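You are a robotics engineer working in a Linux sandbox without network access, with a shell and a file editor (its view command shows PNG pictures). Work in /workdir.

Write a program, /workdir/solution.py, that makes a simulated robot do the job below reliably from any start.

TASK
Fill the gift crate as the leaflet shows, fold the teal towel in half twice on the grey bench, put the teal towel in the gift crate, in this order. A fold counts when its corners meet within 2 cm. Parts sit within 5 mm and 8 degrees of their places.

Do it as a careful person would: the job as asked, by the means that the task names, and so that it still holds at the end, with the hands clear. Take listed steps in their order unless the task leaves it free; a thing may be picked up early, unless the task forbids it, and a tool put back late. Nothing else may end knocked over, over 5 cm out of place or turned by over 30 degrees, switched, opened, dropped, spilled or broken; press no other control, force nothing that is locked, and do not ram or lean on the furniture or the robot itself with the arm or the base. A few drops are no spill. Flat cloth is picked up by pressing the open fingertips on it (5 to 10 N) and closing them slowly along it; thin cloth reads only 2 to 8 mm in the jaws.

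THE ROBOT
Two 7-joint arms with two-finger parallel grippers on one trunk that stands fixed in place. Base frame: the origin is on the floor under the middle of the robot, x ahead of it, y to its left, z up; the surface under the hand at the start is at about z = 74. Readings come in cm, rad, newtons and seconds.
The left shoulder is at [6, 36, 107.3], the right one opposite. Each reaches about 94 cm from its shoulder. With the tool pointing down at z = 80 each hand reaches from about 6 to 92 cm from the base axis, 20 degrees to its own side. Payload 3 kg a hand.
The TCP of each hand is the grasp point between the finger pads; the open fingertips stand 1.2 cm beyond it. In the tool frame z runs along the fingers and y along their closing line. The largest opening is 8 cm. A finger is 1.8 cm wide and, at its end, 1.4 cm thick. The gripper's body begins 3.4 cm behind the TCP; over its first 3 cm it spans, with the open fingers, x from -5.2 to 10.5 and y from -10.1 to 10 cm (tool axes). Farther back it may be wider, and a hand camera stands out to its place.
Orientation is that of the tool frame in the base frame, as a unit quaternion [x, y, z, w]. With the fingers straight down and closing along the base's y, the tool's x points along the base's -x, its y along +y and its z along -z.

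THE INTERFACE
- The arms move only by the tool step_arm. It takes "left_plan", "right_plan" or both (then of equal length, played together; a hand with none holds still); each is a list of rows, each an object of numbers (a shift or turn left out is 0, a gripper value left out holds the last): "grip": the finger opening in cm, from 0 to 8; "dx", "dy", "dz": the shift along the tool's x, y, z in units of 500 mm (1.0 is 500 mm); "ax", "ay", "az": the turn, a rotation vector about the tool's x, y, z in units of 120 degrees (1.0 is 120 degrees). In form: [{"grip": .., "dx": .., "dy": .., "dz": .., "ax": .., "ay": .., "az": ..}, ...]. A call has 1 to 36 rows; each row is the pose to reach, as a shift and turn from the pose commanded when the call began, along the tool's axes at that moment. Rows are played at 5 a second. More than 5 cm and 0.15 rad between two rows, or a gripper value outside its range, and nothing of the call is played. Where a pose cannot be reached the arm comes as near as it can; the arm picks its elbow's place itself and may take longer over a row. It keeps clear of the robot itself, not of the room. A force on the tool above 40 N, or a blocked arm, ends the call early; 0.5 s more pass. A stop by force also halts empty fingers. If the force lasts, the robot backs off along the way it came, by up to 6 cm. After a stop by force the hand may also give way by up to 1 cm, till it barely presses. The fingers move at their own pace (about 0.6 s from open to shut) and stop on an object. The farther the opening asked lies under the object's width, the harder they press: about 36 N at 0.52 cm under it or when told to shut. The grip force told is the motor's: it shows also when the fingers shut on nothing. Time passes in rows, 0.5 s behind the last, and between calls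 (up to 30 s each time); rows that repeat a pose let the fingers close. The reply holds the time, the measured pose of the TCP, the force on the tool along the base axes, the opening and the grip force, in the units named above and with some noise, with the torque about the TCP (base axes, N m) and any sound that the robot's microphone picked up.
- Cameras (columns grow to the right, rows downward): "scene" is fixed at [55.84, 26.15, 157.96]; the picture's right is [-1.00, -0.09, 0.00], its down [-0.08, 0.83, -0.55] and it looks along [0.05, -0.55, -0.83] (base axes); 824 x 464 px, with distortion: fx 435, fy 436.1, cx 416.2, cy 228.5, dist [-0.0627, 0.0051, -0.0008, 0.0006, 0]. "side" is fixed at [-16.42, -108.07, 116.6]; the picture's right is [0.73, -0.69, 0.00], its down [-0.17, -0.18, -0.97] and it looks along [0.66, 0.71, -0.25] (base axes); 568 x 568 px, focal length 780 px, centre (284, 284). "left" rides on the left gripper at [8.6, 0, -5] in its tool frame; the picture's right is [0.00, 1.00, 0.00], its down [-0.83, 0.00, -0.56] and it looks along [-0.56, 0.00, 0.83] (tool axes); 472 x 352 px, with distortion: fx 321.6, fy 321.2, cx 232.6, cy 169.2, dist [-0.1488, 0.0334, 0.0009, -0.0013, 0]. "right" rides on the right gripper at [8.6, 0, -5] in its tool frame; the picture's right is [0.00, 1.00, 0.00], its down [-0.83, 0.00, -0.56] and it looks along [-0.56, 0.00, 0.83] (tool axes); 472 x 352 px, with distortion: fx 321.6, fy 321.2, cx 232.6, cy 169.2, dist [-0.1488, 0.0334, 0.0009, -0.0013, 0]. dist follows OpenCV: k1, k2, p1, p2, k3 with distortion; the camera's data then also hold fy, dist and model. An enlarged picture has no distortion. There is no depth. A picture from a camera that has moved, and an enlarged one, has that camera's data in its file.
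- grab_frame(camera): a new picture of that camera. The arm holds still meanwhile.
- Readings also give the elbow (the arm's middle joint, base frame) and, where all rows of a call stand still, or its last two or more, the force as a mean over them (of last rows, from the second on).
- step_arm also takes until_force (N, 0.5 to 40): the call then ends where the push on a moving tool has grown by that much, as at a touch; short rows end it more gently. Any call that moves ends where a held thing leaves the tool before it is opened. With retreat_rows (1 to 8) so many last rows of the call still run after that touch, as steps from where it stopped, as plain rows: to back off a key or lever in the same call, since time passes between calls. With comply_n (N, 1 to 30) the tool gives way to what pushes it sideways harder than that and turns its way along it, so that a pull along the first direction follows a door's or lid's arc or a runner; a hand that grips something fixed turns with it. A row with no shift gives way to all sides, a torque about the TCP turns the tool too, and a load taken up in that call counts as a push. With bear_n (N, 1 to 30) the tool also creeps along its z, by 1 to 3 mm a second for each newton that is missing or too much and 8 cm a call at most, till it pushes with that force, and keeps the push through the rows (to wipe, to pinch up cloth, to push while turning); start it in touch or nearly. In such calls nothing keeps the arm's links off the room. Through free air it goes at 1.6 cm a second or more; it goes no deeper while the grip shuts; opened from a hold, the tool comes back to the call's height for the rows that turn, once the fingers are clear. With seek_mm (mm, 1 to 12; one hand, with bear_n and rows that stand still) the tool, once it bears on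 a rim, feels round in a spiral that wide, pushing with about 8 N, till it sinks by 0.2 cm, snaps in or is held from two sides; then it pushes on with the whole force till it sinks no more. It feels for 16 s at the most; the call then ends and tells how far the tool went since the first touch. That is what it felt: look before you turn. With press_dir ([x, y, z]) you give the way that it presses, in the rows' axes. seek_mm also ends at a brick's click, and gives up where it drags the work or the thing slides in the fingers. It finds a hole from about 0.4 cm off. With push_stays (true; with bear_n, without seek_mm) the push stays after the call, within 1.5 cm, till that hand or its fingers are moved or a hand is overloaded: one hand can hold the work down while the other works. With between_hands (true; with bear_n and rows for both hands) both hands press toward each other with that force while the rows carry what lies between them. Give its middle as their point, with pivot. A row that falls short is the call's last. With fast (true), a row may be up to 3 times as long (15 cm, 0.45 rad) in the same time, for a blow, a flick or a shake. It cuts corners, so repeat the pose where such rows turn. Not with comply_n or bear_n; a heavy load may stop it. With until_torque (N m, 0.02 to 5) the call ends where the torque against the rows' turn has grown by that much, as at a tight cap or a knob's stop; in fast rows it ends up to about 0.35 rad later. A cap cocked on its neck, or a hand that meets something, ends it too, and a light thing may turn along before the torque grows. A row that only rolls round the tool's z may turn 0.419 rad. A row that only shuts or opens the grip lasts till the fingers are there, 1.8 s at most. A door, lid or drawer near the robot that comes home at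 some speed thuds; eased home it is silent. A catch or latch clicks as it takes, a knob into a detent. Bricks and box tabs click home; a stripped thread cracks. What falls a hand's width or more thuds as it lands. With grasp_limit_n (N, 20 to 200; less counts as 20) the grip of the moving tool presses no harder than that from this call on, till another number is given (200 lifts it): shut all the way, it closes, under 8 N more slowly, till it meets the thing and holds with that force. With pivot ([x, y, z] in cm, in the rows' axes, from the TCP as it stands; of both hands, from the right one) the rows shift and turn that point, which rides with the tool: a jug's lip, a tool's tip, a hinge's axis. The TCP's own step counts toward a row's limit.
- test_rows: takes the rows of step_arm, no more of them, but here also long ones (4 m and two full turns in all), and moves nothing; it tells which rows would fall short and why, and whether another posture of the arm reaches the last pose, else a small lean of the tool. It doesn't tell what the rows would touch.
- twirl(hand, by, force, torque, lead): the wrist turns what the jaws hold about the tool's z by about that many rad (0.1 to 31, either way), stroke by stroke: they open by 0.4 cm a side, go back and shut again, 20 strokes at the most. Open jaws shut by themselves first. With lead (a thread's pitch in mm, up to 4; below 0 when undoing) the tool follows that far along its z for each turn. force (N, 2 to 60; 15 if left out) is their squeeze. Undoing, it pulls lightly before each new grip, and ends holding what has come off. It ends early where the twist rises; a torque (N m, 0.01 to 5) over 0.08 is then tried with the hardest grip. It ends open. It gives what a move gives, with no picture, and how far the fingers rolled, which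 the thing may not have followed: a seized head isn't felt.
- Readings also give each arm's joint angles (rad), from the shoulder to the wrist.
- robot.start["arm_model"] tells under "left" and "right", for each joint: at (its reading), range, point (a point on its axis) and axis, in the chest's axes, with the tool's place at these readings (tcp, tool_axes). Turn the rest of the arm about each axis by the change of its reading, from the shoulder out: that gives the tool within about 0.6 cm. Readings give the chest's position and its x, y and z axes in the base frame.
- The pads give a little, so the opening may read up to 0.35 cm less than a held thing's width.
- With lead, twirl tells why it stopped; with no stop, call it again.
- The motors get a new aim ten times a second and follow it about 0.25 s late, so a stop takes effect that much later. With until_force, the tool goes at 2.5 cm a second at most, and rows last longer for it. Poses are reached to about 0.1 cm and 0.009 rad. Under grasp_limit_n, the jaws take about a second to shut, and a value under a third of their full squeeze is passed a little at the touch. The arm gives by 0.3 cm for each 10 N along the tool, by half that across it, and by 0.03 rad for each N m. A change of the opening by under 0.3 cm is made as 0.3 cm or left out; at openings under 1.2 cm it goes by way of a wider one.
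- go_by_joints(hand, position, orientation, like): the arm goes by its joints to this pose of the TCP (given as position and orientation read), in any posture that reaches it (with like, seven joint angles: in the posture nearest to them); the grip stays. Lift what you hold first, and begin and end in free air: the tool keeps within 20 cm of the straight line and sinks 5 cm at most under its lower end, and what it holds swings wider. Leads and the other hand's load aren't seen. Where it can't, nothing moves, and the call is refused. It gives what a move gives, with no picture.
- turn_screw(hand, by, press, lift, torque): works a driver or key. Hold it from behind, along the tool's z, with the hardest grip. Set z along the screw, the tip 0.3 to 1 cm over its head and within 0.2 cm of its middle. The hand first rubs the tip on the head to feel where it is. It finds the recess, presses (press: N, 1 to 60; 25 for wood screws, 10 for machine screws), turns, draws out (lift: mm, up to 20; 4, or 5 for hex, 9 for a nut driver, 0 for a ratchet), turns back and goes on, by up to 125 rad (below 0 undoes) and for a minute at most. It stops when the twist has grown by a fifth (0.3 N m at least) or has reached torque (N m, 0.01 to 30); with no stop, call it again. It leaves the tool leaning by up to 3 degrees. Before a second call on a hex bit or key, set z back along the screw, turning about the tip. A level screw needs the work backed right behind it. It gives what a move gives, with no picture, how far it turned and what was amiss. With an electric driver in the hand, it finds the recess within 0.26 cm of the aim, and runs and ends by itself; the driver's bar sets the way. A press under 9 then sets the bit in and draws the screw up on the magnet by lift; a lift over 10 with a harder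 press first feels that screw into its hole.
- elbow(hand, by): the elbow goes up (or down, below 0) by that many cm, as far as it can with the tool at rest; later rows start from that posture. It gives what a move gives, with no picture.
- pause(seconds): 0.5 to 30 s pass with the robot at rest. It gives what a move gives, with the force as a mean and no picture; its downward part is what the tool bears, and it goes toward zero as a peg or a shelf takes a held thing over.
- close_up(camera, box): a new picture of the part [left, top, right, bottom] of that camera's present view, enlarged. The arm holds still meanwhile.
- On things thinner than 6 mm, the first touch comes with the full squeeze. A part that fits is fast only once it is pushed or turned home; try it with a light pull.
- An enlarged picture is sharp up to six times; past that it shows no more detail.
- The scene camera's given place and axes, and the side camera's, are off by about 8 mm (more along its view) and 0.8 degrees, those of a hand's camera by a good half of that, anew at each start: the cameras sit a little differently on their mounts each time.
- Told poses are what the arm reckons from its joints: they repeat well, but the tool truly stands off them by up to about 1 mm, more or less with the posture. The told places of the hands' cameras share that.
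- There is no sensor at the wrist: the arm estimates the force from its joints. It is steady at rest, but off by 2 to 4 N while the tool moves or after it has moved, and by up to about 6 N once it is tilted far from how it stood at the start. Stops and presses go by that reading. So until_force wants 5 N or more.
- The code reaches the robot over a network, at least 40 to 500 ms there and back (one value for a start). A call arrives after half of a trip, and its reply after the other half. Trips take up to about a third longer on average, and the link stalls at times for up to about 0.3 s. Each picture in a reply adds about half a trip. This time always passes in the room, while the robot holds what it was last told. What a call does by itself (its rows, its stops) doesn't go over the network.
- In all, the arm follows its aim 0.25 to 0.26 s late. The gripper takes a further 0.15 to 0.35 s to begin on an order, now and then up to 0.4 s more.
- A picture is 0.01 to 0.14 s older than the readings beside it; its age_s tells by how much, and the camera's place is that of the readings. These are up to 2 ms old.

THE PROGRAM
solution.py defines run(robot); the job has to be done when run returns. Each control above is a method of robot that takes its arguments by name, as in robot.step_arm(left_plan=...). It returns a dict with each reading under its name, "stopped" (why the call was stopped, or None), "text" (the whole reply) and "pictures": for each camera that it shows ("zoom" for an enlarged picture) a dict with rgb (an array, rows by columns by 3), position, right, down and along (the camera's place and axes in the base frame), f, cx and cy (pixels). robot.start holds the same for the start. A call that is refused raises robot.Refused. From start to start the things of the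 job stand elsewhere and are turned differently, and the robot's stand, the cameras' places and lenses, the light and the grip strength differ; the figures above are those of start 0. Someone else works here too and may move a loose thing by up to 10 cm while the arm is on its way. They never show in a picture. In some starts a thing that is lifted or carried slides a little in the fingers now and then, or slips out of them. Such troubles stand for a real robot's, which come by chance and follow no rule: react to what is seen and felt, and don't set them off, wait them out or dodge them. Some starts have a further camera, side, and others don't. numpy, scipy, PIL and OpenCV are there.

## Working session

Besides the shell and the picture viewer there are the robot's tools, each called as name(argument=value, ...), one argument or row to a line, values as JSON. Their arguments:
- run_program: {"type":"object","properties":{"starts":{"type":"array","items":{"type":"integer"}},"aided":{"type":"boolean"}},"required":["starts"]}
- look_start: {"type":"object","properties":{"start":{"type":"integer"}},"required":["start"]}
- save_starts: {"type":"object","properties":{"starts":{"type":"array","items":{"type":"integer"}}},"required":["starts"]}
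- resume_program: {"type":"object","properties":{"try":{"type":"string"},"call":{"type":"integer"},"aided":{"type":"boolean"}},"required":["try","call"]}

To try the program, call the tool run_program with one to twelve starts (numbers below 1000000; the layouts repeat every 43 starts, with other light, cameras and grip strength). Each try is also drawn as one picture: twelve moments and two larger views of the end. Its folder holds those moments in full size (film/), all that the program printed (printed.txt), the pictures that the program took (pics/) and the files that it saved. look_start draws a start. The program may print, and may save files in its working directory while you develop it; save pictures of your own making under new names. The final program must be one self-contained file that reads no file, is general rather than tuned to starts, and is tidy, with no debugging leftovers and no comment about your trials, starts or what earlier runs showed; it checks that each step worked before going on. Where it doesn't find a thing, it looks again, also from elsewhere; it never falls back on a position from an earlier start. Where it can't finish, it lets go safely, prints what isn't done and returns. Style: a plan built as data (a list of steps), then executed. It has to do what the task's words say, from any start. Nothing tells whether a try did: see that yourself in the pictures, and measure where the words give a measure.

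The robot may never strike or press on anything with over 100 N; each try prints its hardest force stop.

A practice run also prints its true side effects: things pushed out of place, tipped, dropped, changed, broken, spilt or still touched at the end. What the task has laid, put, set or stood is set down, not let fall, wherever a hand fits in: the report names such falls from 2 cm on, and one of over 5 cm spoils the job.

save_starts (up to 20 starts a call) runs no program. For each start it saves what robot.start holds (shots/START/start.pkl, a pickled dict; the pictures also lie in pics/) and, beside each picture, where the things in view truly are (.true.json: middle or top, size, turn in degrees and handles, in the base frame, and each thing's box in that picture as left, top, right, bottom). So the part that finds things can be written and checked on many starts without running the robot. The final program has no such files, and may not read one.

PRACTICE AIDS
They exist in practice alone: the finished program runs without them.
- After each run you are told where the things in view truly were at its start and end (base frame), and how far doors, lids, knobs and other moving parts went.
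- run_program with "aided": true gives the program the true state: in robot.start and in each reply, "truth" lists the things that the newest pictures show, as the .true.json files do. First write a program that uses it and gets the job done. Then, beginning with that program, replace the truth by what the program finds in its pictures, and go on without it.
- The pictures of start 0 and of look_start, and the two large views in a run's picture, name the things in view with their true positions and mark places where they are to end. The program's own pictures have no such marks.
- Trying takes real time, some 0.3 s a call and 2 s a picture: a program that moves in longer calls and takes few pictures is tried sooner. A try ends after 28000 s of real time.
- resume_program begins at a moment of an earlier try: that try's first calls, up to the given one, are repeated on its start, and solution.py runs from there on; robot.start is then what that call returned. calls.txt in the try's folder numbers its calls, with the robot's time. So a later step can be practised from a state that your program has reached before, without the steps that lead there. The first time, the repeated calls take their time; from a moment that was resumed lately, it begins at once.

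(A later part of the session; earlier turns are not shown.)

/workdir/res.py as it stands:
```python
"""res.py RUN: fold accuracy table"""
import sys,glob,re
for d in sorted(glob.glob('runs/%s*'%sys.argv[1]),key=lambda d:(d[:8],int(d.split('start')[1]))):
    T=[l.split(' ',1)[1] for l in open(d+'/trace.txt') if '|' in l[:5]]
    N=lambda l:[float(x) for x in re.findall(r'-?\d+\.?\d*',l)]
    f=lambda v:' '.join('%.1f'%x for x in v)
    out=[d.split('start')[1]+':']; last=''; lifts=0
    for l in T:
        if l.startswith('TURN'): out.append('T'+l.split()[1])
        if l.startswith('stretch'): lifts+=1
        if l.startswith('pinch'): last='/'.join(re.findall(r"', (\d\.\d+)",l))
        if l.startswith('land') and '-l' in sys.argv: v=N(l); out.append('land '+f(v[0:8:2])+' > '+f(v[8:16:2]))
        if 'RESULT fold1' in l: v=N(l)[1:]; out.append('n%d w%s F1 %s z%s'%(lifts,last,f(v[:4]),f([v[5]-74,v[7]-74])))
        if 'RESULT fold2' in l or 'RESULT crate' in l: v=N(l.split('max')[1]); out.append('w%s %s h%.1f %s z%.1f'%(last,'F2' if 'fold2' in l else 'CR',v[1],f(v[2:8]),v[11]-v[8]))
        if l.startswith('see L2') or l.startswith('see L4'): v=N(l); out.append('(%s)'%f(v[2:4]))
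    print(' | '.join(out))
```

```bash
cd /workdir && cat src/g_nip.py src/i_fold.py
```

```text
# ---------------------------------------------------------------- holding cloth

# By the number of layers: how much of the edge stands up between the fingers, how much lower the
# sweeping finger goes than the resting one, and the least that the fingers read with all layers between them.
FLAP = {1: 2.8, 2: 3.7, 4: 4.5}
DIP = {1: 0.2, 2: 0.64, 4: 1.3}
THINNEST_HOLD = {1: 0.12, 2: 0.5, 4: 0.75}
SCOOP_ROLL = {1: 7.5, 2: 11.0, 4: 18.0}     # the most that the hand rolls for it
SWEEP = 6.0                                 # the opening before a pinch
FINGER = 1.4
PRESS = 9.0
HOVER = 8.0

# How the hand may lean: its least, best and most roll about the held edge, the most pitch, and the cost of leaning.
Leeway = namedtuple("Leeway", "rolls pitch price")
TAKE, SET, LAND = Leeway((0, 0, 6), 30, 1.0), Leeway((-24, 0, 6), 30, 0.6), Leeway((-24, 24, 24), 30, 0.35)
SWING, AIR = Leeway((-36, 0, 36), 36, 0.15), Leeway((-54, 0, 54), 48, 0.1)
# A place of the resting fingertip; out is the bearing to the other finger, sense -1 swaps the two.
Stop = namedtuple("Stop", "tip out leeway sense", defaults=[1])
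# A way to do a step: each hand's stops, what else belongs to it, and the nips once they are planned.
Option = namedtuple("Option", "cost stops details strokes", defaults=[None, None])
LEANS = np.array(list(product(range(-54, 55, 6), range(-48, 49, 6))))


class Nip(namedtuple("Nip", "tip yaw side roll pitch")):
    """A hand whose one fingertip rests while the other, at side along the tool's y, moves."""

    def pose(self, opening=0.0, roll=0.0, lift=0.0):
        axes = tool_axes(self.yaw, self.pitch, -self.side * (self.roll + roll))
        lift += 0.9 * abs(np.sin(np.radians(self.pitch))) - FINGER * min(0.0, np.sin(np.radians(self.roll + roll)))
        return pose(self.tip + UP * lift - axes @ (0, -self.side * opening / 2, TIP), axes)

    def moved(self, shift):
        return self._replace(tip=self.tip + np.r_[shift, 0.0][:3])

    def scoop(self, layers, ease=0.0):
        """The moving finger sweeps along the bench, under the edge, to the resting one."""
        path = []
        for opening in np.linspace(SWEEP, 0, 13):
            roll = min(np.degrees((DIP[layers] - ease) / (opening + FINGER)), SCOOP_ROLL[layers])
            path.append((self.pose(max(opening, 0.3 * layers), roll), opening))
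        return path

    def withdrawn(self, opening):
        """The pose with the moving finger so far off and no lower than when it was shut."""
        return self.pose(opening, max(self.roll, 0) * (min((0.5 + FINGER) / (opening + FINGER), 1) - 1))


@lru_cache(None)
def lean_frames(side, opening=0.0, scoop=0.0):
    return np.array([Nip(np.zeros(3), 0, side, roll + scoop, pitch).withdrawn(opening) for roll, pitch in LEANS])


def leanings(hand, stop, camera_side, layers):
    """The easiest nips that the arm can make at the stop: their costs, the nips and the tool poses."""
    side = camera_side * stop.sense
    yaw, (roll, pitch), leeway = stop.out - 90 * side, LEANS.T, stop.leeway
    place = standing(stop.tip, stop.tip[2], yaw)
    tools = place @ lean_frames(side)
    spare, (least, best, most) = spare_reach(hand, tools), leeway.rolls
    if leeway in (TAKE, SET, LAND):
        opened, shut = place @ lean_frames(side, SWEEP), place @ lean_frames(side, 0.0, SCOOP_ROLL[layers] * (leeway is TAKE))
        spare = np.min([spare, *spare_reach(hand, np.array([opened, pose(UP * HOVER) @ opened, shut]))], axis=0)
    costs = leeway.price * (((roll - best) / 14) ** 2 + (pitch / 20) ** 2) + np.maximum(2.5 - spare, 0) / 2
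    costs += 0.3 * ((twist(hand, tools) - WRIST_MIDDLE[hand]) / WRIST_RANGE) ** 4
    usable = (spare > 0.7) & (roll >= least) & (roll <= most) & (np.abs(pitch) <= leeway.pitch)
    order = sorted(np.flatnonzero(usable), key=costs.__getitem__)[:40]
    return costs[order], [Nip(stop.tip, yaw, side, *LEANS[k]) for k in order], tools[order]


def easiest_nips(relief, stops, camera_sides, layers):
    """The cost and a nip for each hand at its stop, such that the hands keep clear of things and of each other."""
    @lru_cache(None)
    def crowding(number, k):
        nip, leeway = nips[number][k], list(stops.values())[number].leeway
        ends = nip.scoop(layers)[::12] if leeway is TAKE else [(nip.withdrawn(gap), gap) for gap in (0.0, FLAP[layers])]
        play = [(*way * heading(nip.yaw), 0.6 * (leeway is TAKE)) for way in ((-1.5, 1.5) if leeway is LAND else (0,))]
        costs = [relief.crowding(np.array([shifted(frame, shift) for shift in play]), gap).max() for frame, gap in ends]
        return max(sum(costs) - 0.8, 0) / 2

    costs, nips, tools = zip(*(leanings(hand, stop, side, layers) for (hand, stop), side in zip(stops.items(), camera_sides)))
    costs = sum(np.ix_(*costs))
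    if len(stops) == 2 and costs.size:
        gaps = arm_gaps(dict(zip(stops, tools)))
        costs = costs + np.where(gaps > 2, np.maximum(7 - gaps, 0) * 0.7, np.inf)
    for index in np.argsort(costs, axis=None)[:40 * len(stops) ** 2]:
        chosen = np.unravel_index(index, costs.shape)
        cost = costs[chosen] + (sum(crowding(*pair) for pair in enumerate(chosen)) if relief else 0)
        if np.isfinite(cost):
            return cost, {hand: options[k] for hand, options, k in zip(stops, nips, chosen)}
    return np.inf, None


def plan_strokes(relief, stops, layers=1, camera_sides=None):
    """The cost and each hand's nips for its stops, with the cameras on the better sides."""
    best = np.inf, None
    for sides in [camera_sides] if camera_sides else product((1, -1), repeat=len(stops)):
        cost, strokes = 0.0, {hand: [] for hand in stops}
        for k in range(len(next(iter(stops.values())))):
            price, nips = easiest_nips(relief, at_stop(stops, k), sides, layers)
            cost += price
            if cost >= best[0] or any(k and abs(twist(hand, nip.pose()) - twist(hand, strokes[hand][-1].pose())) > 170
                                      for hand, nip in nips.items()):
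                break
            for hand, nip in nips.items():
                strokes[hand].append(nip)
        else:
            best = cost, strokes
    return best


def at_stop(strokes, k):
    return {hand: nips[k] for hand, nips in strokes.items()}


def approach(nips):
    """The poses by which the open hands come above the nips; two hands do their turning well apart."""
    goals = {}
    for hand, nip in nips.items():
        above, back = nip.pose(SWEEP, lift=HOVER), (SHOULDER[hand] - nip.tip) * (1, 1, 0)
        aside = unit(back) * np.clip(length(back) - 66, 0, 10) + (0, 7 * SIGN[hand] * (len(nips) - 1), 0)
        goals[hand] = [at_height(shifted(above, aside), SAFE_Z + 3), above]
    return goals


def can_follow(world, strokes, layers):
    """Asks the robot whether its arms can do the strokes, with some room to spare between two hands."""
    goals, middle = approach(at_stop(strokes, 0)), np.mean([nips[0].tip for nips in strokes.values()], axis=0)
    for hand, nips in strokes.items():
        goals[hand] += [frame for frame, _ in nips[0].moved(0.6 * unit(middle - nips[0].tip)).scoop(layers)[::12]]
        goals[hand] += [*(nip.pose() for nip in nips[1:]), nips[-1].withdrawn(SWEEP)]
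    count = max(map(len, goals.values()))
    return world.arms.can_reach({hand: goals.get(hand, [world.parking(hand)] * count) for hand in HANDS})


def choose(world, relief, options, layers=1, tested=True):
    """The cheapest of the options that the arms can follow, with its strokes and its whole cost, or None."""
    def crossing(hand, stops):
        room = min(SIGN[hand] * (stop.tip - world.parking(other(hand))[:3, 3])[1] for stop in stops)
        return max(16 - room, 0) / 4

    options = [option._replace(cost=option.cost + crossing(*next(iter(option.stops.items()))))
               if len(option.stops) == 1 else option for option in options]
    waiting, planned, tests = sorted(options, key=lambda option: option.cost), [], 0
    while (waiting or planned) and tests < 6:
        planned.sort(key=lambda option: option.cost)
        if waiting and not (planned and planned[0].cost <= waiting[0].cost):
            option = waiting.pop(0)
            cost, strokes = plan_strokes(relief, option.stops, layers)
            planned += [option._replace(cost=option.cost + cost, strokes=strokes)] * bool(strokes)
            continue
        option, tests = planned.pop(0), tests + 1
        if not tested or can_follow(world, option.strokes, layers):
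            return option
    return None


def hover(world, nips):
    """Brings the open hands above the nips; returns whether they got there."""
    for hand in HANDS:
        if hand not in nips:
            world.park(hand)
    return not world.arms.play(world.arms.paths(approach(nips), SWEEP))


def pinch(arms, nips, layers, clearance=0.3):
    """Presses the fingertips on the cloth and closes them; where one catches on the bench, once more with less dip."""
    for ease in (0.0, 0.15):
        paths = {hand: nip.scoop(layers, ease) for hand, nip in nips.items()}
        starts = {hand: path[0][0] for hand, path in paths.items()}
        for lift, options in ((clearance + 2, {}), (clearance, dict(shift=0.7))):
            above = {hand: [shifted(start, UP * lift)] for hand, start in starts.items()}
            if arms.play(arms.paths(above, SWEEP, **options), until_force=12):
                break
        arms.play({hand: [path[0]] * round(4 + 3 * clearance) for hand, path in paths.items()}, starts, bear_n=PRESS)
        if not arms.play({hand: path + path[-1:] * 3 for hand, path in paths.items()}, starts, bear_n=PRESS):
            return holding(arms, nips) and min(arms.width(hand) for hand in nips) > THINNEST_HOLD[layers]
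    return False


def holding(arms, hands):
    return all(0.12 < arms.width(hand) < 3 for hand in hands)


def carry(arms, strokes, shift=2.5):
    """Takes the held cloth through the nips; returns whether it came along."""
    for nips in zip(*strokes.values()):
        for hand in strokes:
            arms.raise_elbow(hand)
        if arms.play(arms.paths({hand: [nip.pose()] for hand, nip in zip(strokes, nips)}, shift=shift)):
            return False
    return holding(arms, strokes)


def release(arms, nips, opening=SWEEP):
    """Moves one finger of each hand away so that the edge sinks flat, and lifts the hands."""
    gaps = (*np.linspace(1.2, opening, 8), opening)
    paths = {hand: [(nip.withdrawn(gap), gap) for gap in gaps] for hand, nip in nips.items()}
    lead = arms.paths({hand: [path[0][0]] for hand, path in paths.items()}, 1.2)
    arms.play({hand: lead[hand][:-1] + path for hand, path in paths.items()})
    arms.play(arms.paths({hand: [shifted(path[-1][0], UP * HOVER)] for hand, path in paths.items()}, shift=1.6))
    part_hands(arms, nips)


def part_hands(arms, hands):
    """Takes two hands that have worked side by side away from each other."""
    if len(hands) == 2:
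        away = unit((arms.pose("left") - arms.pose("right"))[:3, 3] * (1, 1, 0))
        arms.play(arms.paths({hand: [shifted(arms.pose(hand), 2 * UP + away * (3 if hand == "left" else -9))]
                              for hand in hands}))


def put_down(world, hands):
    """Lowers whatever the hands still hold over the free bench, and lets go."""
    arms = world.arms
    for hand in hands:
        arms.raise_elbow(hand)
    way = world.site[:2, 3] - np.mean([arms.pose(hand)[:2, 3] for hand in hands], axis=0)
    if any(holding(arms, [hand]) and arms.pose(hand)[2, 3] > BENCH_Z + 6 for hand in hands):
        arms.play(arms.paths({hand: [shifted(arms.pose(hand), np.append(way, 0))] for hand in hands}))
        arms.play(arms.paths({hand: [at_height(arms.pose(hand), min(arms.pose(hand)[2, 3], BENCH_Z + 6))] for hand in hands}),
                  until_force=12)
        world.towel_spot = world.site[:2, 3]
    arms.play({hand: [(arms.pose(hand), SWEEP)] for hand in hands})
    arms.play(arms.paths({hand: [shifted(arms.pose(hand), UP * HOVER)] for hand in hands}))
    part_hands(arms, hands)
# ---------------------------------------------------------------- folding the towel and putting it away

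# Folding: the share of the way across, and the height of the fingertips.
FOLD_PATH = ((0.0, 2.8), (0.15, 6.8), (0.5, 12.0), (0.8, 8.0))
BEYOND = {1: 0.9, 2: 0.85}                  # layers: how much farther than the mirror image the fingers go
SKEW = 0.8                                  # the second fold pushes its inner layer out, so the first sets it back
OFF_CENTRE = 3.0                            # the folded towel is carried nearer to its loose corners
# Drawing the folded towel over the crate's wall: how far the fingertips are short of their last place, and their height.
STOW_PATH = ((18.0, 14.0), (11.5, 11.5), (6.5, 8.0), (2.5, 4.8), (0.0, 2.2))
# A hand takes the edge at one corner and lands by another; aside is its place from there along the edge.
Hold = namedtuple("Hold", "corner landing aside")


def see_sheet(world, layers, floor=0.0):
    """The corners of the towel, anticlockwise, if it lies as a neat rectangle of so many layers."""
    outline, view = see_towel(world, layers, floor)
    if not outline.is_neat(layers):
        raise Spoiled(f"the towel does not lie neatly in {layers} layers")
    seen = [seen_corner(view, outline.corners, k, layers, floor) for k in range(4)]
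    return np.array([rough if corner is None else corner for rough, corner in zip(outline.corners, seen)])


def outward(corners, k):
    """The outward direction of the side that begins at this corner."""
    return normal_of(unit(corners[(k + 1) % 4] - corners[k % 4]))


def on_free_bench(world, points, margin=2.5):
    x, y, _ = apply(invert(world.front), [lifted(point, 0) for point in points]).T
    return x.min() > margin and y.min() > 13.5 and y.max() < 62


def fold_stops(corners, k, hold, layers, drag):
    """The stops that take this side to the opposite one, after pulling the towel some way along."""
    out, far = outward(corners, k), outward(corners, k + 2)
    pin = corners[hold.corner] - FLAP[layers] * out - hold.aside * normal_of(out)
    landing = corners[hold.landing] + (BEYOND[layers] - FLAP[layers]) * far + hold.aside * normal_of(far) + drag * out
    start = pin + drag * out
    stops = [Stop(lifted(pin, 0.4 * layers), bearing(out), TAKE), Stop(lifted(pin, 2.0), bearing(out), SET)]
    stops += [Stop(lifted(start + (landing - start) * share, z), bearing(out), SWING) for share, z in FOLD_PATH]
    return stops + [Stop(lifted(landing + back * out, 0.8 + 0.8 * layers + z), bearing(far), LAND, -1)
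                    for back, z in ((1.2, 2.2), (0.0, 0.0))]


def fold_holds(world, corners, layers, open_side):
    """The sides that can be folded over, with the hands' holds."""
    for k in range(4):
        ends = [(k, (k - 1) % 4), ((k + 1) % 4, (k + 2) % 4)]
        along = -normal_of(outward(corners, k))
        if layers == 1:
            holds = [Hold(*ends[0], INSET), Hold(*ends[1], -INSET)]
            for way in (1, -1):
                if way * along @ world.site[:2, 1] < 0.6:
                    yield k, dict(zip(HANDS, holds[::way]))
        elif abs(along @ open_side) > 0.7 and (world.skew is None or outward(corners, k) @ world.skew < 0):
            way = 1 if along @ open_side < 0 else -1
            inset = length(corners[ends[0][0]] - corners[ends[1][0]]) / 2 - 1.0
            for hand in HANDS:
                yield k, {hand: Hold(*ends[way < 0], way * inset)}


def fold_options(world, relief, corners, layers, open_side):
    """The ways to fold the towel, each with its corners afterwards and the direction of its open side."""
    stowing = {}
    for (k, holds), drag in product(fold_holds(world, corners, layers, open_side), (0, 4, 8, 12)):
        out = outward(corners, k)
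        folded = corners + drag * out
        for near, far in ((k, k - 1), ((k + 1) % 4, (k + 2) % 4)):
            folded[near] = (folded[near] + folded[far]) / 2
        if not on_free_bench(world, folded):
            continue
        if layers == 2 and (k, drag) not in stowing:
            later = choose(world, relief, stow_options(world, folded, {1: open_side, 2: -out}), 4, False)
            stowing[k, drag] = later.cost if later else 20
        cost = drag / 3 + (1 + out @ world.site[:2, 0] if layers == 1 else stowing[k, drag])
        stops = {hand: fold_stops(corners, k, hold, layers, drag) for hand, hold in holds.items()}
        yield Option(cost, stops, (folded, outward(corners, k + 2)))


def sight_edge(views, stops, edge, layers):
    """How the hands must shift for the towel's edge to be so far beyond their stops, or None if it is not near."""
    shifts = {}
    for hand, stop in stops.items():
        out = heading(stop.out)
        spot = stop.tip[:2] + edge * out
        shift = edge_shift(views, spot - 2 * normal_of(out), spot + 2 * normal_of(out), out, layers, 0.0)
        if shift is None:
            return None
        shifts[hand] = shift * out
    return shifts


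def sight_drift(views, corners, far, layers):
    """How far the towel's far end is seen to have drifted sideways from these corners."""
    drifts = []
    for corner in sorted(corners, key=lambda corner: -corner @ far)[:2]:
        out = normal_of(far) * np.sign((corner - corners.mean(0)) @ normal_of(far))
        shift = edge_shift(views, corner - 1.5 * far, corner - 5 * far, out, layers, 0.0)
        drifts += [shift * out] if shift is not None and abs(shift) < 1.5 else []
    return np.mean(drifts, axis=0) if drifts else np.zeros(2)


def take_edge(world, option, layers):
    """Pinches all layers at the option's first stops; returns its strokes, shifted to where the edge was, or None."""
    arms = world.arms
    if not hover(world, at_stop(option.strokes, 0)):
        return None
    shifts = sight_edge([world.look(hand) for hand in option.stops], at_stop(option.stops, 0), FLAP[layers], layers)
    if not shifts:
        return None
    strokes = {hand: [nip.moved(shifts[hand]) for nip in nips] for hand, nips in option.strokes.items()}
    nips = at_stop(strokes, 0)
    if pinch(arms, nips, layers):
        return strokes
    release(arms, nips)
    return None


def skews_for(world, relief, fold):
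    """How each hand sets the top layer askew in the first fold, to suit the easiest second fold."""
    (folded, far), world.skew = fold.details, None
    across = normal_of(far)
    longer = folded + 1.5 * np.outer(np.sign((folded - folded.mean(0)) @ across), across)
    second = choose(world, relief, fold_options(world, relief, longer, 2, far), 2, False)
    world.skew = SKEW * (second.details[1] if second else across)
    return {hand: world.skew + SKEW / 2 * far * np.sign((stops[-1].tip[:2] - folded.mean(0)) @ world.skew)
            for hand, stops in fold.stops.items()}


def fold_towel(world, layers):
    """Folds the towel, which lies in so many layers, in half."""
    arms = world.arms
    for _ in range(4):
        corners, relief = see_sheet(world, layers), Relief(world, None, 12)
        fold = choose(world, relief, fold_options(world, relief, corners, layers, world.open_sides.get(1)), layers)
        if fold is None:
            raise Spoiled("the towel cannot be folded where it lies")
        skews = skews_for(world, relief, fold) if layers == 1 else dict.fromkeys(HANDS, np.zeros(2))
        strokes = take_edge(world, fold, layers)
        if strokes is None:
            continue
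        swing = {hand: nips[1:4] + [nip.moved(share * skews[hand]) for nip, (share, _) in zip(nips[4:], FOLD_PATH[2:])]
                 for hand, nips in strokes.items()}
        if carry(arms, swing, 2.0):
            views = [world.look(hand) for hand in strokes]
            shifts = sight_edge(views, at_stop(fold.stops, -1), FLAP[layers] - BEYOND[layers], layers)
            drift = sight_drift(views, *fold.details, layers)
            landing = {hand: [nip.moved(skews[hand] + drift + (shifts[hand] if shifts else 0)) for nip in nips[-2:]]
                       for hand, nips in (fold.strokes if shifts else strokes).items()}
            if carry(arms, landing, 1.5):
                release(arms, at_stop(landing, -1))
                world.towel_spot, world.open_sides[layers] = fold.details[0].mean(0), fold.details[1]
                return
        put_down(world, strokes)
    raise Spoiled("the towel's edge cannot be taken")


def stow_options(world, corners, open_sides):
    """The ways to take the folded towel by its spine and draw it into its bay, or else to the crate's side."""
    k = min(range(4), key=lambda k: outward(corners, k) @ open_sides[2])
    out = outward(corners, k)
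    aside = OFF_CENTRE * np.sign(open_sides[1] @ normal_of(out)) * normal_of(out)
    pin = (corners[k] + corners[(k + 1) % 4]) / 2 - FLAP[4] * out + aside
    way = yaw_of(world.crate.pose) + (90 if world.crate.pose[:2, 0] @ world.front[:2, 0] < 0 else -90)
    bay = apply(world.crate.pose, (*BAY.mean(0), 0))[:2] - 0.4 * heading(way)
    beside, short = apply(world.front, (11, 32, 0))[:2], wrap(way - bearing(out))
    for hand, turn, (middle, floor, cost) in product(HANDS, (short, short - 360 * np.sign(short)),
                                                     ((bay, CRATE_FLOOR, 0), (beside, 0.0, 8))):
        if length(middle - corners.mean(0)) < 6 or abs(turn) > 225:
            continue
        turning = about("z", turn)[:2, :2]
        last = middle + turning @ (pin - corners.mean(0))
        stops = [Stop(lifted(pin, 1.5), bearing(out), TAKE), Stop(lifted(pin, 4.5), bearing(out), SWING),
                 Stop(lifted(pin - 2 * out, 14), bearing(out), SWING),
                 Stop(lifted(pin - 2 * out, 14), bearing(out) + turn / 2, SWING)]
        stops += [Stop(lifted(last - back * heading(way) * (1 if floor else 0.6), floor + z), way, SWING if back else SET)
                  for back, z in STOW_PATH]
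        yield Option(cost + abs(turn) / 120, {hand: stops},
                     (middle, floor, {fold: turning @ side for fold, side in open_sides.items()}))


def stow_towel(world):
    """Carries the folded towel into the crate."""
    arms = world.arms
    world.park(other(world.packer))
    world.relocate_crate(world.packer)
    for _ in range(5):
        corners = see_sheet(world, 4)
        stowing = choose(world, Relief(world, None, 12), stow_options(world, corners, world.open_sides), 4)
        if stowing is None:
            raise Spoiled("the folded towel cannot be taken where it lies")
        strokes = take_edge(world, stowing, 4)
        if strokes is None:
            continue
        (hand, raising), (_, lowering) = *strokes.items(), *stowing.strokes.items()
        if not (carry(arms, {hand: raising[1:4] + lowering[4:5]}, 2.0) and carry(arms, {hand: lowering[5:]}, 1.3)):
            put_down(world, [hand])
            raise Spoiled("the towel slipped on the way")
        release(arms, {hand: lowering[-1]}, FLAP[4])
        world.towel_spot, floor, world.open_sides = stowing.details
        if floor:
            return
    raise Spoiled("the folded towel cannot be taken")


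def check_towel(world):
    corners = see_sheet(world, 4, CRATE_FLOOR)
    inside = apply(invert(world.crate.pose), [lifted(corner, 0) for corner in corners])[:, :2]
    if (inside < BAY[0] - 0.5).any() or (inside > BAY[1] + 0.5).any():
        raise Spoiled("the towel does not lie inside the crate")
```

```bash
cd /workdir
cat land.py | head -60; python res.py 054 -l 2>&1 | cut -c1-220 | head -40; cat dev/hook.py dev/towel.py
```

```text
import glob,re,sys
N=lambda l:[float(x) for x in re.findall(r'-?\d+\.?\d*',l)]
R=[]
for d in sorted(glob.glob('runs/05[0-4]*')+glob.glob('runs/04[89]*')):
    try: T=[l.split(' ',1)[1] for l in open(d+'/trace.txt') if '|' in l[:5]]
    except: continue
    fl=2.8
    for l in T:
        if l.startswith('TURN') and d[5:8]=='052': fl=N(l)[0]
        if l.startswith('pinch'): p=N(l)
        if l.startswith('chose'): ch=re.findall(r"\('.', (-?\d+), (-?\d+), (-?\d+), (-?\d+)\)",l)
        if l.startswith('land'):
            v=N(l)
            for k in range(2):
                b=sorted([v[4*k:4*k+2],v[4*k+2:4*k+4]],key=lambda x:x[1]); a=sorted([v[8+4*k:10+4*k],v[10+4*k:12+4*k]],key=lambda x:x[1])
                R.append((p[5*k],fl,d[5:8]+'_'+d.split('start')[1],'lr'[k],p[5*k+3],ch[k][1],ch[k][2],b[1],a[1],b[0][0],a[0][0]))
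for r in sorted(R): print(*r)
0: | land 1.8 0.7 0.1 1.6 > 2.0 1.9 2.6 1.6 | (14.9 30.6) | n2 w0.36/0.75 F1 1.1 1.6 -0.1 1.1 z1.0 0.9 | (14.6 15.8) | w0.6 F2 h1.8 1.1 -0.0 1.1 -0.3 -0.6 -0.6 z1.8 | (14.8 14.9) | w1.51 CR h1.4 -0.7 -0.2 0.2 -0.2 -1.2 -
5: | land 0.5 1.7 1.5 0.4 > 3.1 1.7 1.7 2.9 | (14.7 30.3) | n2 w0.44/0.36 F1 1.2 -0.6 1.4 -1.4 z0.5 0.5 | (14.9 15.3) | w0.84 F2 h2.8 0.7 1.1 0.7 1.1 -1.7 -0.4 z2.3 | (14.9 15.0) | w1.36 CR h3.2 0.4 0.1 -1.1 0.5 -2.8 -0.
8: | land 0.1 2.2 -0.0 1.4 > 2.3 3.5 2.1 3.8 | (15.3 30.2) | n3 w0.4/0.44 F1 1.7 -0.6 1.2 -1.1 z1.3 1.2 | (15.3 15.4) | w0.81 F2 h2.4 0.7 1.7 0.7 2.3 0.1 1.3 z2.3 | (15.0 15.3) | w1.3 CR h1.4 0.7 0.9 -0.0 1.4 -0.4 0.8 z2
11:
17: | land 0.6 2.0 0.1 2.2 > 2.3 2.0 2.8 3.1 | (14.9 30.6) | n3 w0.7/0.7 F1 0.3 -0.7 0.3 -1.2 z0.8 1.5 | (15.0 15.3) | w0.8 F2 h1.9 0.7 0.2 0.1 -0.2 -1.1 -0.2 z2.5 | (14.7 15.6) | w1.04 CR h2.6 0.2 -0.2 -1.1 -0.9 -2.0 -1
18: | land 0.4 1.9 -0.1 1.6 > 2.1 1.9 1.6 3.3 | (14.9 30.8) | n2 w0.68/0.65 F1 1.8 1.6 -0.1 0.8 z1.1 1.0 | (14.5 15.7) | w0.84 F2 h1.7 0.9 -0.2 1.7 -0.5 0.8 -1.4 z2.2 | (14.6 14.8) | w1.44 CR h0.9 0.4 0.4 0.5 0.4 0.2 -0.
21: | land 0.8 2.3 0.2 2.3 > 2.3 2.4 1.8 2.3 | (15.0 30.3) | n10 w0.71/0.71 F1 -0.5 1.0 0.1 0.5 z1.0 0.9 | (15.0 15.3) | w0.84 F2 h1.4 0.6 0.1 1.1 -0.8 0.2 0.3 z2.3 | (15.0 15.4) | w1.08 CR h2.3 0.5 -0.3 1.2 -2.0 0.1 -1.
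23: | land -0.1 1.4 0.4 2.1 > 1.1 1.6 2.5 2.2 | (15.1 30.4) | n3 w0.55/0.7 F1 0.2 1.2 0.5 0.1 z1.3 1.3 | (15.2 16.2) | w0.74 F2 h2.5 0.2 0.6 0.1 2.1 -1.1 2.3 z1.9 | (14.8 16.1) | w1.21 CR h3.4 0.9 -1.4 -0.2 0.8 -1.7 0.8 
29: | land 0.2 1.6 -0.8 3.2 > 1.6 1.6 3.3 3.3 | (14.7 30.4) | n6 w0.35/0.31 F1 -0.1 -0.2 -0.0 -1.0 z1.2 1.5 | (14.8 15.2) | w0.59 F2 h2.0 0.3 -0.2 0.6 -1.0 -1.1 -1.6 z3.0 | (15.0 16.4)
36: | land 0.8 2.1 0.0 2.5 > 2.2 2.9 3.3 2.8 | (14.9 30.6) | n2 w0.7/0.38 F1 0.5 1.0 0.7 -0.4 z1.1 0.8 | (15.2 15.3) | w0.75 F2 h1.1 -0.5 0.7 0.2 1.0 -0.8 0.7 z2.4 | (14.5 15.2) | w1.07 CR h1.0 0.7 -0.5 0.9 -0.4 -0.1 -0.


# ---- dev hook
import pickle,time,traceback
np.set_printoptions(suppress=True,precision=2,linewidth=170)
NAMES={'gift card':'gift card','hand cream jar':'hand cream jar','lotion bottle':'small lotion bottle','body wash bottle':'small body wash bottle','shampoo bottle':'small shampoo bottle','nail brush carton':'nail brush carton','scent roller':'scent roller','lip balm':'lip balm','soap carton':'guest soap carton','gift crate':'gift crate','holder':'toiletries holder'}
TR=[];QL=[];LOG=[];TRUTH={};CTX={'t':0,'n':0,'tag':[]}
def say(*a): TR.append('%d|%.0f '%(CTX['n'],CTX['t'])+' '.join(str(x) for x in a))
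def _wrap(owner,name,after=None,tag=True):
    g=globals(); old=getattr(owner,name) if owner else g[name]
    def new(*a,**k):
        if tag: CTX['tag'].append(name)
        try: r=old(*a,**k)
        finally:
            if tag: CTX['tag'].pop()
        if after: after(r,*a,**k)
        return r
    if owner: setattr(owner,name,new)
    else: g[name]=new
def _call(r,s,control,**k):
    CTX['n']+=1; CTX['t']=r.get('time',CTX['t'])
    for t in r.get('truth') or []:
        if 'top' not in t: TRUTH[t['name']]=t
    if r.get('stopped') and 'as much' not in r['stopped']: say('  STOP',CTX['tag'][-1:],r['stopped'][:110],*[(r[h+'_position'],r[h+'_elbow'],r[h+'_wrist_force']) for h in HANDS if h+'_plan' in k and 'seek_mm' not in k and 'left the' not in r['stopped']])
    if control=='elbow': say('  elbow',k['hand'])
    for h in HANDS:
        q=r.get(h+'_joint angles')
        if q: QL.append((CTX['n'],CTX['tag'][-1:],control,h,q,r[h+'_elbow'],s.pose(h)))
        if q and abs(q[2]-CTX.get(h,0))>.2 and max(abs(q[2]),abs(CTX.get(h,0)))>.65: CTX[h]=q[2]; say('  q3',h,'%.1f'%q[2],CTX['tag'][-1:],control[:2],'ey%.0f'%r[h+'_elbow'][1],'tw%.0f'%twist(h,s.pose(h)))
    if 'out of reach' in r.get('text','') and control!='elbow': say('  SHORT',CTX['tag'][-1:])
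    if 'seek_mm' in k: say('  SEEK',(r['stopped'] or '')[:80])
_wrap(Arms,'call',_call,False)
def _look(v,w,h): CTX['w']=w; LOG.append(dict(cam=h,tag='/'.join(CTX['tag']),pic=v.picture,T=dict(TRUTH),tool=v.tool,w=w.arms.width(h),t=CTX['t'],n=CTX['n'],mount=v.camera.mount.copy(),poses={b.name:b.pose.copy() for b in w.bodies()}))
_wrap(World,'look',_look,False)
def err(b):
    t=TRUTH.get(NAMES[b.name])
    return 'err %s tilt %.0f/%.0f'%(b.middle-t['centre'],tilt_of(b.pose),t['tilt']) if t and b.pose is not None else 'tilt %.0f'%tilt_of(b.pose) if b.pose is not None else None
def _plan(mv,w,rl,p,held=None,may=True):
    if mv.hold is not None:
        f=lambda F:'tw%d l%d'%(twist(w.packer,F@mv.hold),np.degrees(np.arccos(min(1,-(F@mv.hold)[2,2]))))
        say(p.name[:9],'c%.1f w%.1f'%(mv.cost,mv.width),mv.hold[:3,3]-UP*p.height,f(mv.start),f(mv.goal),('direct' if mv.direct else 'REST')+' REPLAN'*bool(held),'dz%.1f'%(mv.goal[2,3]-w.seat(p)[2,3]))
_wrap(None,'plan_move',_plan)
_wrap(World,'locate',lambda r,w,p:say('  LOCATED',p.name[:9],'crate xy',apply(invert(w.crate.pose),p.middle),'axis',p.pose[:3,2]@w.crate.pose[:3,:3],err(p),'packed'*(p.name in w.packed),'LOG',len(LOG)))
_wrap(World,'relocate_crate',lambda r,w,h:say('  RELOCATED crate'))
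_wrap(World,'confirm',lambda r,w,p,v:r or say('  unconfirmed',CTX['tag'][-1:],p.name[:9],err(p),'LOG',len(LOG)),False)
_wrap(World,'take_stock',lambda r,w:say('stock',w.packer,'worst',max((length(b.middle[:2]-TRUTH[NAMES[b.name]]['centre'][:2]),b.name) for b in w.bodies()) if TRUTH else ''))
_wrap(None,'measure_hold',lambda r,w,p,h,v:(length((r-h)[:3,3])>.4 or abs(r-h)[:3,:3].max()>.04) and say('  hold changed',(r-h)[:3,3],'%.0f deg'%(abs(r-h)[:3,:3].max()*57),err(p)))
_wrap(None,'bring',lambda r,w,rl,p,mv,h:r or say('  LOST',p.name[:9],w.arms.width(w.packer)))
_wrap(None,'pick_up',lambda r,w,p,mv:r is None and say('  not picked'))
_cr=Arms.can_reach
def can_reach(s,goals):
    r=_cr(s,goals)
    if not r: say('  cannot',s.robot.test_rows(**{h+'_plan':s.rows(s.pose(h),p) for h,p in s.paths(goals,shift=40.,turn=1.2).items()})['text'][:130].replace('\n',' '))
    return r
Arms.can_reach=can_reach
#EXTRA
_run=run
def run(robot):
    for t in robot.start.get('truth') or []:
        if 'top' not in t: TRUTH[t['name']]=t
    try: _run(robot)
    except Exception: say(traceback.format_exc()); print(traceback.format_exc()[-300:])
    finally:
        say('end'); open('trace.txt','w').write('\n'.join(TR)+'\n'); pickle.dump(LOG,open('log.pkl','wb')); pickle.dump(QL,open('q.pkl','wb'))

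# ---- towel hooks
def tw():
    t=TRUTH.get('teal towel')
    return (np.array(t['own_corners']),t['lies_open'],t['top_z']) if t else (np.zeros((4,3)),0,0)
def _see(r,w,layers=1,floor=0.):
    o=r[0]; C,op,top=tw(); LOG[-1].update(outline=o.points,layers=layers)
    say('see L%d'%layers,'area %.0f'%o.area,o.sides,'gap %.1f'%max(np.linalg.norm(o.points-c,axis=1).min() for c in o.corners),'open',op,'top',top,'LOG',len(LOG)-1)
_wrap(None,'see_towel',_see)
def _sheet(r,w,layers,floor=0.):
    C,op,top=tw(); D=np.linalg.norm(C[:,None]-C,axis=2)
    if layers==1: say('sheet err',np.array([C[np.linalg.norm(C[:,:2]-c,axis=1).argmin(),:2]-c for c in r]).ravel(),'z',C[:,2]); return
    u=w.open_sides[min(layers,3)//3+1]; A=np.c_[u,-normal_of(u)]
    if layers==2:
        S=C[np.argsort(C[:,:2]@A[:,1])]; P=[p[np.argsort(p[:,2])] for p in (S[:2],S[2:])]
        say('RESULT fold1',*[(p[1,:2]-p[0,:2])@A for p in P],'z',*[p[:,2] for p in P]); return
    S=C[np.argsort(C[:,2])]
    if (S[0,:2]-r.mean(0))@A[:,1]<0: A[:,1]*=-1
    say('RESULT',('crate' if floor else 'fold2'),'max %.1f h%.1f'%(D.max(),np.linalg.norm((C[:,None]-C)[...,:2],axis=2).max()),*((S[1:,:2]-S[0,:2])@A),'z',S[:,2],apply(invert(w.crate.pose),lifted(r.mean(0),0))[:2] if floor else '')
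_wrap(None,'see_sheet',_sheet)
_wrap(None,'pinch',lambda r,a,n,l,c=0:say('pinch',[(h,a.width(h),round(float(a.pose(h)[2,3]),2),int(p.roll),int(p.pitch),int(twist(h,p.pose()))) for h,p in n.items()]))
_wrap(None,'stretch',lambda r,a,n:say('stretch %.1f'%length(n['left'].tip-n['right'].tip),r and round(r,1)))
def _ch(r,w,rl,o,layers=1,tested=True):
    if not tested: return
    if not r: say('no option'); return
    d=r.details; n=r.strokes
    say('chose %.1f'%r.cost,tuple(d) if isinstance(d,Lay) else ('far %.0f'%bearing(d[1]) if np.ndim(d[1]) else 'floor %.1f'%d[1]) if isinstance(d,tuple) else d,[(h[0],s[0].side,int(s[-1].roll),int(s[-1].pitch),int(r.stops[h][-1].out)) for h,s in n.items()],
        'drag %.0f'%length(d[0].mean(0)-LOG[-1]['outline'].mean(0)-d[1]*7.4) if isinstance(d,tuple) and not isinstance(d,Lay) and np.ndim(d[1]) else '')
    LOG[-1].update(pins=[s[0].tip for s in n.values()])
_wrap(None,'choose',_ch)
_wrap(None,'slide',lambda r,w,rl,o,s:say('  slid',s))
_wrap(Arms,'unwind',lambda r,a,h:a.is_wound(h) and say('  still wound',h),False)
_wrap(None,'sight_edge',lambda r,v,s,e,l:say('  unseen edge LOG',len(LOG)) if r is None else say('sight',[round(float(r[h]@heading(s[h].out)),2) for h in s]))
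_wrap(None,'sight_drift',lambda r,v,c,f,l:say('drift %.2f'%(r@-normal_of(f))),False)
_rel=release
def release(a,nips,opening=SWEEP):
    if TRUTH and 'fold_towel' in CTX['tag']:
        CTX['w'].look(list(nips)[0]); C=tw()[0]
        if len(nips)==2:
            q=lambda C:[np.round([(c-n.tip)@np.append(heading(n.yaw+90*n.side),0),c[2]-74],1) for n in nips.values() for c in sorted(C,key=lambda c:length(c[:2]-n.tip[:2]))[:2]]
            b=q(C); _rel(a,nips,opening); CTX['w'].look('left'); say('land',*b,'->',*q(tw()[0])); return
    _rel(a,nips,opening)
_wrap(None,'fold_towel')
PLAN=[s._replace(action=fold_towel) if 'fold' in s.goal.split() else s for s in PLAN]
_wrap(None,'put_down',lambda r,w,h:say('  PUT DOWN'))
_wrap(None,'hover',lambda r,w,n:r or say('  no hover'))
_wrap(None,'hang_and_lay',lambda r,*a:say('  hung'))
_wrap(None,'carry',lambda r,a,s,*k:r or say('  carry failed',[a.width(h) for h in s]))
def vary(w): pass
def _prep(w):
    vary(w)
    prepare_bench(w); s=invert(w.front)@w.site; say('site',s[:2,3],'%.0f'%yaw_of(s),'front',w.front[:2,3],'%.1f'%yaw_of(w.front),[c.calibrated for c in w.cameras.values()])
PLAN=[s._replace(action=_prep) if s.action is prepare_bench else s for s in PLAN]
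```

```bash
cd /workdir
tail -n 4 runs/061_start5/calls.txt | cut -c1-200; cat runs/061_start5/printed.txt; cat dev/state.py | cut -c1-400; cat src/c_arms.py
```

```text
341 576.5 s step_arm
342 582.1 s step_arm
343 585.8 s step_arm
344 585.9 s grab_frame
2|499 RESULT fold1 [ 0.94 -0.09] [1.33 0.  ] z [74.3 74.5] [74.3 74.3]
8|512 pinch [('left', 0.64, 75.72, 0, 0, -8)]
22|528 RESULT fold2 max 3.3 h2.4 [0.06 1.04] [0.38 1.01] [-1.98  0.56] z [74.3 74.6 76.  76.9] 
31|543 RESULT fold2 max 3.3 h2.4 [0.06 1.04] [0.38 1.01] [-1.98  0.56] z [74.3 74.6 76.  76.9] 
37|555 pinch [('left', 1.06, 76.16, 0, 0, 6)]
52|586 RESULT crate max 3.9 h3.4 [-0.74  1.18] [0.15 1.61] [-3.13  0.9 ] z [74.9 74.9 76.4 77.1] [-7.21  1.66]

def restore(robot):
    w=World(Arms(robot)); w.packer='right'
    for h,m in {'left': [-0.04669414504046178, 0.48718017352649245, -0.06480727628303386, -0.006015103699363034, 0.002158921961563535, 0.0015374687484014022], 'right': [-0.1511778979638323, -0.24046894641168917, -0.3416306141770894, 0.0014844823821815525, 0.004843288918181314, -0.007524365029554669]}.items(): w.cameras[h].mount=np.array(m); w.cameras[h].calibrated=True
    P={'gift crate': [[1.0, 0.0076, -0.0, 70.1635], [-0.0076, 1.0, -0.0, -20.574], [0.0, 0.0, 1.0, 74.0003], [0.0, 0.0, 0.0, 1.0]], 'holder': [[1.0, 0.0091, 0.0, 69.0117], [-0.0091, 1.0, 0.0, -40.1819], [-0.0, -0.0, 1.0, 74.0], [0.0, 0.0, 0.0, 1.0]], 'gift card': [[1.0, 0.0076, -0.0, 86.763], [-0.0076, 1.0, -0.0, -20.7], [0.0, 0.0, 1.0, 76.8007], [0.0, 0.0, 0.0, 1.0]], 'hand cream jar': [[1.0, 0.0
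    for b in (w.crate,w.holder,*w.parts.values()): b.pose=np.array(P[b.name]) if b.name in P else None
    w.front=standing([48.45, -20.41],BENCH_Z,-0.6); w.site=w.front@standing([18.0, 40.0],0,-0); w.towel_spot=w.site[:2,3]
    return w
# ---------------------------------------------------------------- the arms

ROW_SHIFT, ROW_TURN, MOST_ROWS = 4.0, 0.13, 36
WRIST_MIDDLE, WRIST_RANGE = {"left": -45.0, "right": 45.0}, 160.0
UPPER_ARM, FOREARM, TRUNK = 32.66, 39.28, 14.5
HAND_POINTS = np.array([(0, 0, -24), (0, 0, -19), (0, 0, -13), (0, -6, -7), (0, 6, -7), (6.5, 0, -7.5)])
SAFE_Z = BENCH_Z + 17.0                     # an empty hand clears everything from here up


def azimuth(hand, position):
    return bearing(np.asarray(position)[:2] - SHOULDER[hand][:2])


def twist(hand, tools):
    """The yaw of the tool poses, counted from the direction in which the arm reaches."""
    way, axes = tools[..., :2, 3] - SHOULDER[hand][:2], tools[..., :3, :3] @ FINGERS_DOWN
    yaw = np.arctan2(axes[..., 1, 0] - axes[..., 0, 1], axes[..., 0, 0] + axes[..., 1, 1])
    return wrap(np.degrees(yaw - np.arctan2(way[..., 1], way[..., 0])) - WRIST_MIDDLE[hand]) + WRIST_MIDDLE[hand]


def wrist(hand, tools):
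    """Where the wrist is for the tool poses: it stands off the tool's axis toward the shoulder."""
    fingers = tools[..., :3, 2]
    flange = tools[..., :3, 3] - 20.7 * fingers
    way = flange - SHOULDER[hand]
    return flange - 8.8 * unit(way - (way * fingers).sum(-1, keepdims=True) * fingers)


def spare_reach(hand, tools):
    """How much farther the arm could stretch or bend at the tool poses; below 0 it cannot get there.

    A wrist that is nearly straight cannot lean the hand sideways without rolling over.
    """
    way, fingers = wrist(hand, tools) - SHOULDER[hand], tools[..., :3, 2]
    span, level = np.linalg.norm(way, axis=-1), way[..., :2]
    forearm = np.arctan2(-way[..., 2], np.linalg.norm(level, axis=-1)) + np.arccos(
        np.minimum((span ** 2 + FOREARM ** 2 - UPPER_ARM ** 2) / (2 * span * FOREARM), 1))
    bend = np.degrees(np.arctan2(-fingers[..., 2], (fingers[..., :2] * unit(level)).sum(-1)) - forearm)
    sideways = np.degrees(np.abs((fingers[..., 1::-1] * (1, -1) * unit(level)).sum(-1)))
    past = np.clip(-unit(level) @ SHOULDER[hand][:2], 0, np.linalg.norm(level, axis=-1))[..., None] * unit(level)
    spare = np.min([UPPER_ARM + FOREARM - span, span - 19.0, (bend - 0.6 * sideways + 6) / 3,
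                    np.linalg.norm(SHOULDER[hand][:2] + past, axis=-1) - TRUNK], axis=0)
    return np.where(np.abs(twist(hand, tools) - WRIST_MIDDLE[hand]) < WRIST_RANGE, spare, -10.0)


def skeleton(hand, tools):
    """Points along the forearm, the wrist and the hand at the tool poses, with the elbow at its highest."""
    joint = wrist(hand, tools)
    span = np.linalg.norm(joint - SHOULDER[hand], axis=-1, keepdims=True)
    way = (joint - SHOULDER[hand]) / span
    along = np.minimum((span ** 2 + UPPER_ARM ** 2 - FOREARM ** 2) / (2 * span), UPPER_ARM)
    elbow = SHOULDER[hand] + along * way + np.sqrt(UPPER_ARM ** 2 - along ** 2) * unit(UP - way[:, 2:] * way)
    forearm = np.linspace(elbow, joint, 7, axis=1)
    return np.concatenate([forearm, apply_each(tools, HAND_POINTS)], axis=1)


def arm_gaps(tools):
    """How far the arms keep apart, for each pair of the left and the right hand's tool poses."""
    a, b = (skeleton(hand, tools[hand]) for hand in HANDS)
    squares = (a ** 2).sum(-1)[:, :, None, None] + (b ** 2).sum(-1) - 2 * np.tensordot(a, b, (2, 2))
    return np.sqrt(np.maximum(squares.min((1, 3)), 0)) - 10.0


def coordinates(hand, tool):
    """Position, lean as a rotation vector, and yaw on the side that the wrist can turn to."""
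    axis = np.cross(-UP, tool[:3, 2])
    lean = unit(axis) * np.arctan2(length(axis), -tool[2, 2])
    return np.r_[tool[:3, 3], lean, azimuth(hand, tool[:3, 3]) + twist(hand, tool)]


def between(hand, start, goal, count):
    """So many poses on the way to the goal, which is the last."""
    steps = np.linspace(coordinates(hand, start), coordinates(hand, goal), count + 1)[1:]
    return [pose(x[:3], spin(x[3:6]) @ tool_axes(x[6])) for x in steps]


def row_count(hand, start, goal, shift, turn):
    step = coordinates(hand, goal) - coordinates(hand, start)
    swing = np.hypot(length(step[3:6]), np.radians(step[6]))
    return max(1, int(np.ceil(max(length(step[:3]) / shift, swing / turn))))


def viewpoint(hand, target, distance, turn=0.0, steepest=-20):
    """A tool pose from which the hand's camera sees the target, as steeply as the reach allows."""
    frames = []
    for pitch in (*range(steepest, 31, 10), *range(steepest - 10, -41, -10)):
        axes = tool_axes(azimuth(hand, target) + turn, pitch)
        frame = pose(target - axes @ (unit([-0.48, 0, 0.88]) * distance + LENS), axes)
        frames.append(at_height(frame, max(frame[2, 3], SAFE_Z + 3)))
    return max(frames, key=lambda frame: min(spare_reach(hand, frame), 2.5))


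class Arms:
    """Moves the hands along lists of (pose, opening) and keeps the newest readings."""

    def __init__(self, robot):
        self.robot, self.readings = robot, dict(robot.start)

    def call(self, control, **arguments):
        reply = getattr(self.robot, control)(**arguments)
        self.readings.update(reply)
        return reply

    def pose(self, hand):
        axes = Rotation.from_quat(self.readings[hand + "_orientation"]).as_matrix()
        return pose(self.readings[hand + "_position"], axes)

    def width(self, hand):
        return self.readings[hand + "_width"]

    def force(self, hand):
        return np.array(self.readings[hand + "_wrist_force"])

    @staticmethod
    def rows(start, path):
        rows, turn = [], np.zeros(3)
        for frame, opening in path:
            step = invert(start) @ frame
            short = spin_vector(step[:3, :3])
            turn = min(short, short - 2 * np.pi * unit(short), key=lambda vector: length(vector - turn))
            numbers = np.r_[step[:3, 3] / 50, turn / np.radians(120)]
            row = dict(zip(("dx", "dy", "dz", "ax", "ay", "az"), numbers.tolist()))
            if opening is not None:
                row["grip"] = float(np.clip(opening, 0, 8))
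            rows.append(row)
        return rows

    def paths(self, goals, opening=None, shift=ROW_SHIFT, turn=ROW_TURN):
        """Cuts the hands' equally long lists of goals into short rows that run in step."""
        paths = {hand: [] for hand in goals}
        for leg in range(len(next(iter(goals.values())))):
            ends = {hand: (frames[leg - 1] if leg else self.pose(hand), frames[leg]) for hand, frames in goals.items()}
            count = max(row_count(hand, *pair, shift, turn) for hand, pair in ends.items())
            for hand, pair in ends.items():
                paths[hand] += [(frame, opening) for frame in between(hand, *pair, count)]
        return paths

    def play(self, paths, starts=None, **options):
        """Returns None if all rows were played, else why not."""
        starts = starts or {hand: self.pose(hand) for hand in paths}
        for first in range(0, len(next(iter(paths.values()))), MOST_ROWS):
            part = {hand: path[first:first + MOST_ROWS] for hand, path in paths.items()}
            plans = {hand + "_plan": self.rows(starts[hand], path) for hand, path in part.items()}
            reply = self.call("step_arm", **plans, **options)
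            if reply["stopped"] or "out of reach" in reply["text"]:
                return reply["stopped"] or "out of reach"
            starts = {hand: path[-1][0] for hand, path in part.items()}
        return None

    def move(self, hand, *frames, opening=None, shift=ROW_SHIFT, **options):
        return self.play(self.paths({hand: frames}, opening, shift), **options)

    def can_reach(self, goals):
        paths = self.paths(goals, shift=40.0, turn=1.2)
        reply = self.robot.test_rows(**{hand + "_plan": self.rows(self.pose(hand), path)
                                        for hand, path in paths.items()})
        return not any("fall short" in key for key in reply)

    def route(self, hand, goal, z=SAFE_Z, start=None):
        """Up, across and down."""
        start = self.pose(hand) if start is None else start
        rise = [at_height(start, z)] if start[2, 3] < z - 0.5 else []
        over = [at_height(goal, z)] if goal[2, 3] < z - 0.5 else []
        return rise + over + [goal]

    def travel(self, hand, goal, opening=None, z=SAFE_Z):
        """Takes the empty hand to a pose in free air; returns whether it got there."""
        for stuck in (False, True):
            if self.pose(hand)[2, 3] < z - 3:
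                self.move(hand, at_height(self.pose(hand), z))
            if stuck or self.is_wound(hand):
                self.unwind(hand)
            if self.move(hand, *self.route(hand, goal, z), opening=opening) != "out of reach":
                break
        return length(self.pose(hand)[:3, 3] - goal[:3, 3]) < 1.0

    def is_wound(self, hand):
        joints = self.readings[hand + "_joint angles"]
        return abs(joints[2]) > 0.35 or abs(joints[4]) > 1.3

    def unwind(self, hand):
        """Brings an elbow that has swung aside, or a wrist that has rolled over, back to the usual posture."""
        self.raise_elbow(hand)
        tool = self.pose(hand)
        way, turn = azimuth(hand, tool[:3, 3]), np.clip(twist(hand, tool) - WRIST_MIDDLE[hand], -130, 130)
        place = SHOULDER[hand][:2] + np.clip(length((tool[:3, 3] - SHOULDER[hand])[:2]), 40, 70) * heading(way)
        easy = pose((*place, max(tool[2, 3], SAFE_Z + 9)), tool_axes(way + WRIST_MIDDLE[hand] + turn))
        if tool[2, 3] < SAFE_Z + 8:
            self.move(hand, easy)
        with suppress(self.robot.Refused):
            self.call("go_by_joints", hand=hand, position=easy[:3, 3].tolist(),
                      orientation=Rotation.from_matrix(easy[:3, :3]).as_quat().tolist(),
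                      like=[-SIGN[hand] * np.radians(way), 0.0, 0.0, 2.0, 0.0, 1.0,
                            SIGN[hand] * np.radians(WRIST_MIDDLE[hand] + turn)])

    def raise_elbow(self, hand):
        """Lifts an elbow that has swung aside while the hand stays where it is."""
        for _ in range(2):
            aside = heading(azimuth(hand, wrist(hand, self.pose(hand))) + 90)
            if abs((self.readings[hand + "_elbow"] - SHOULDER[hand])[:2] @ aside) > 8:
                with suppress(self.robot.Refused):
                    self.call("elbow", hand=hand, by=10)

    def grip(self, hand, opening):
        self.play({hand: [(self.pose(hand), opening)]})


def other(hand):
    return HANDS[1 - HANDS.index(hand)]
```

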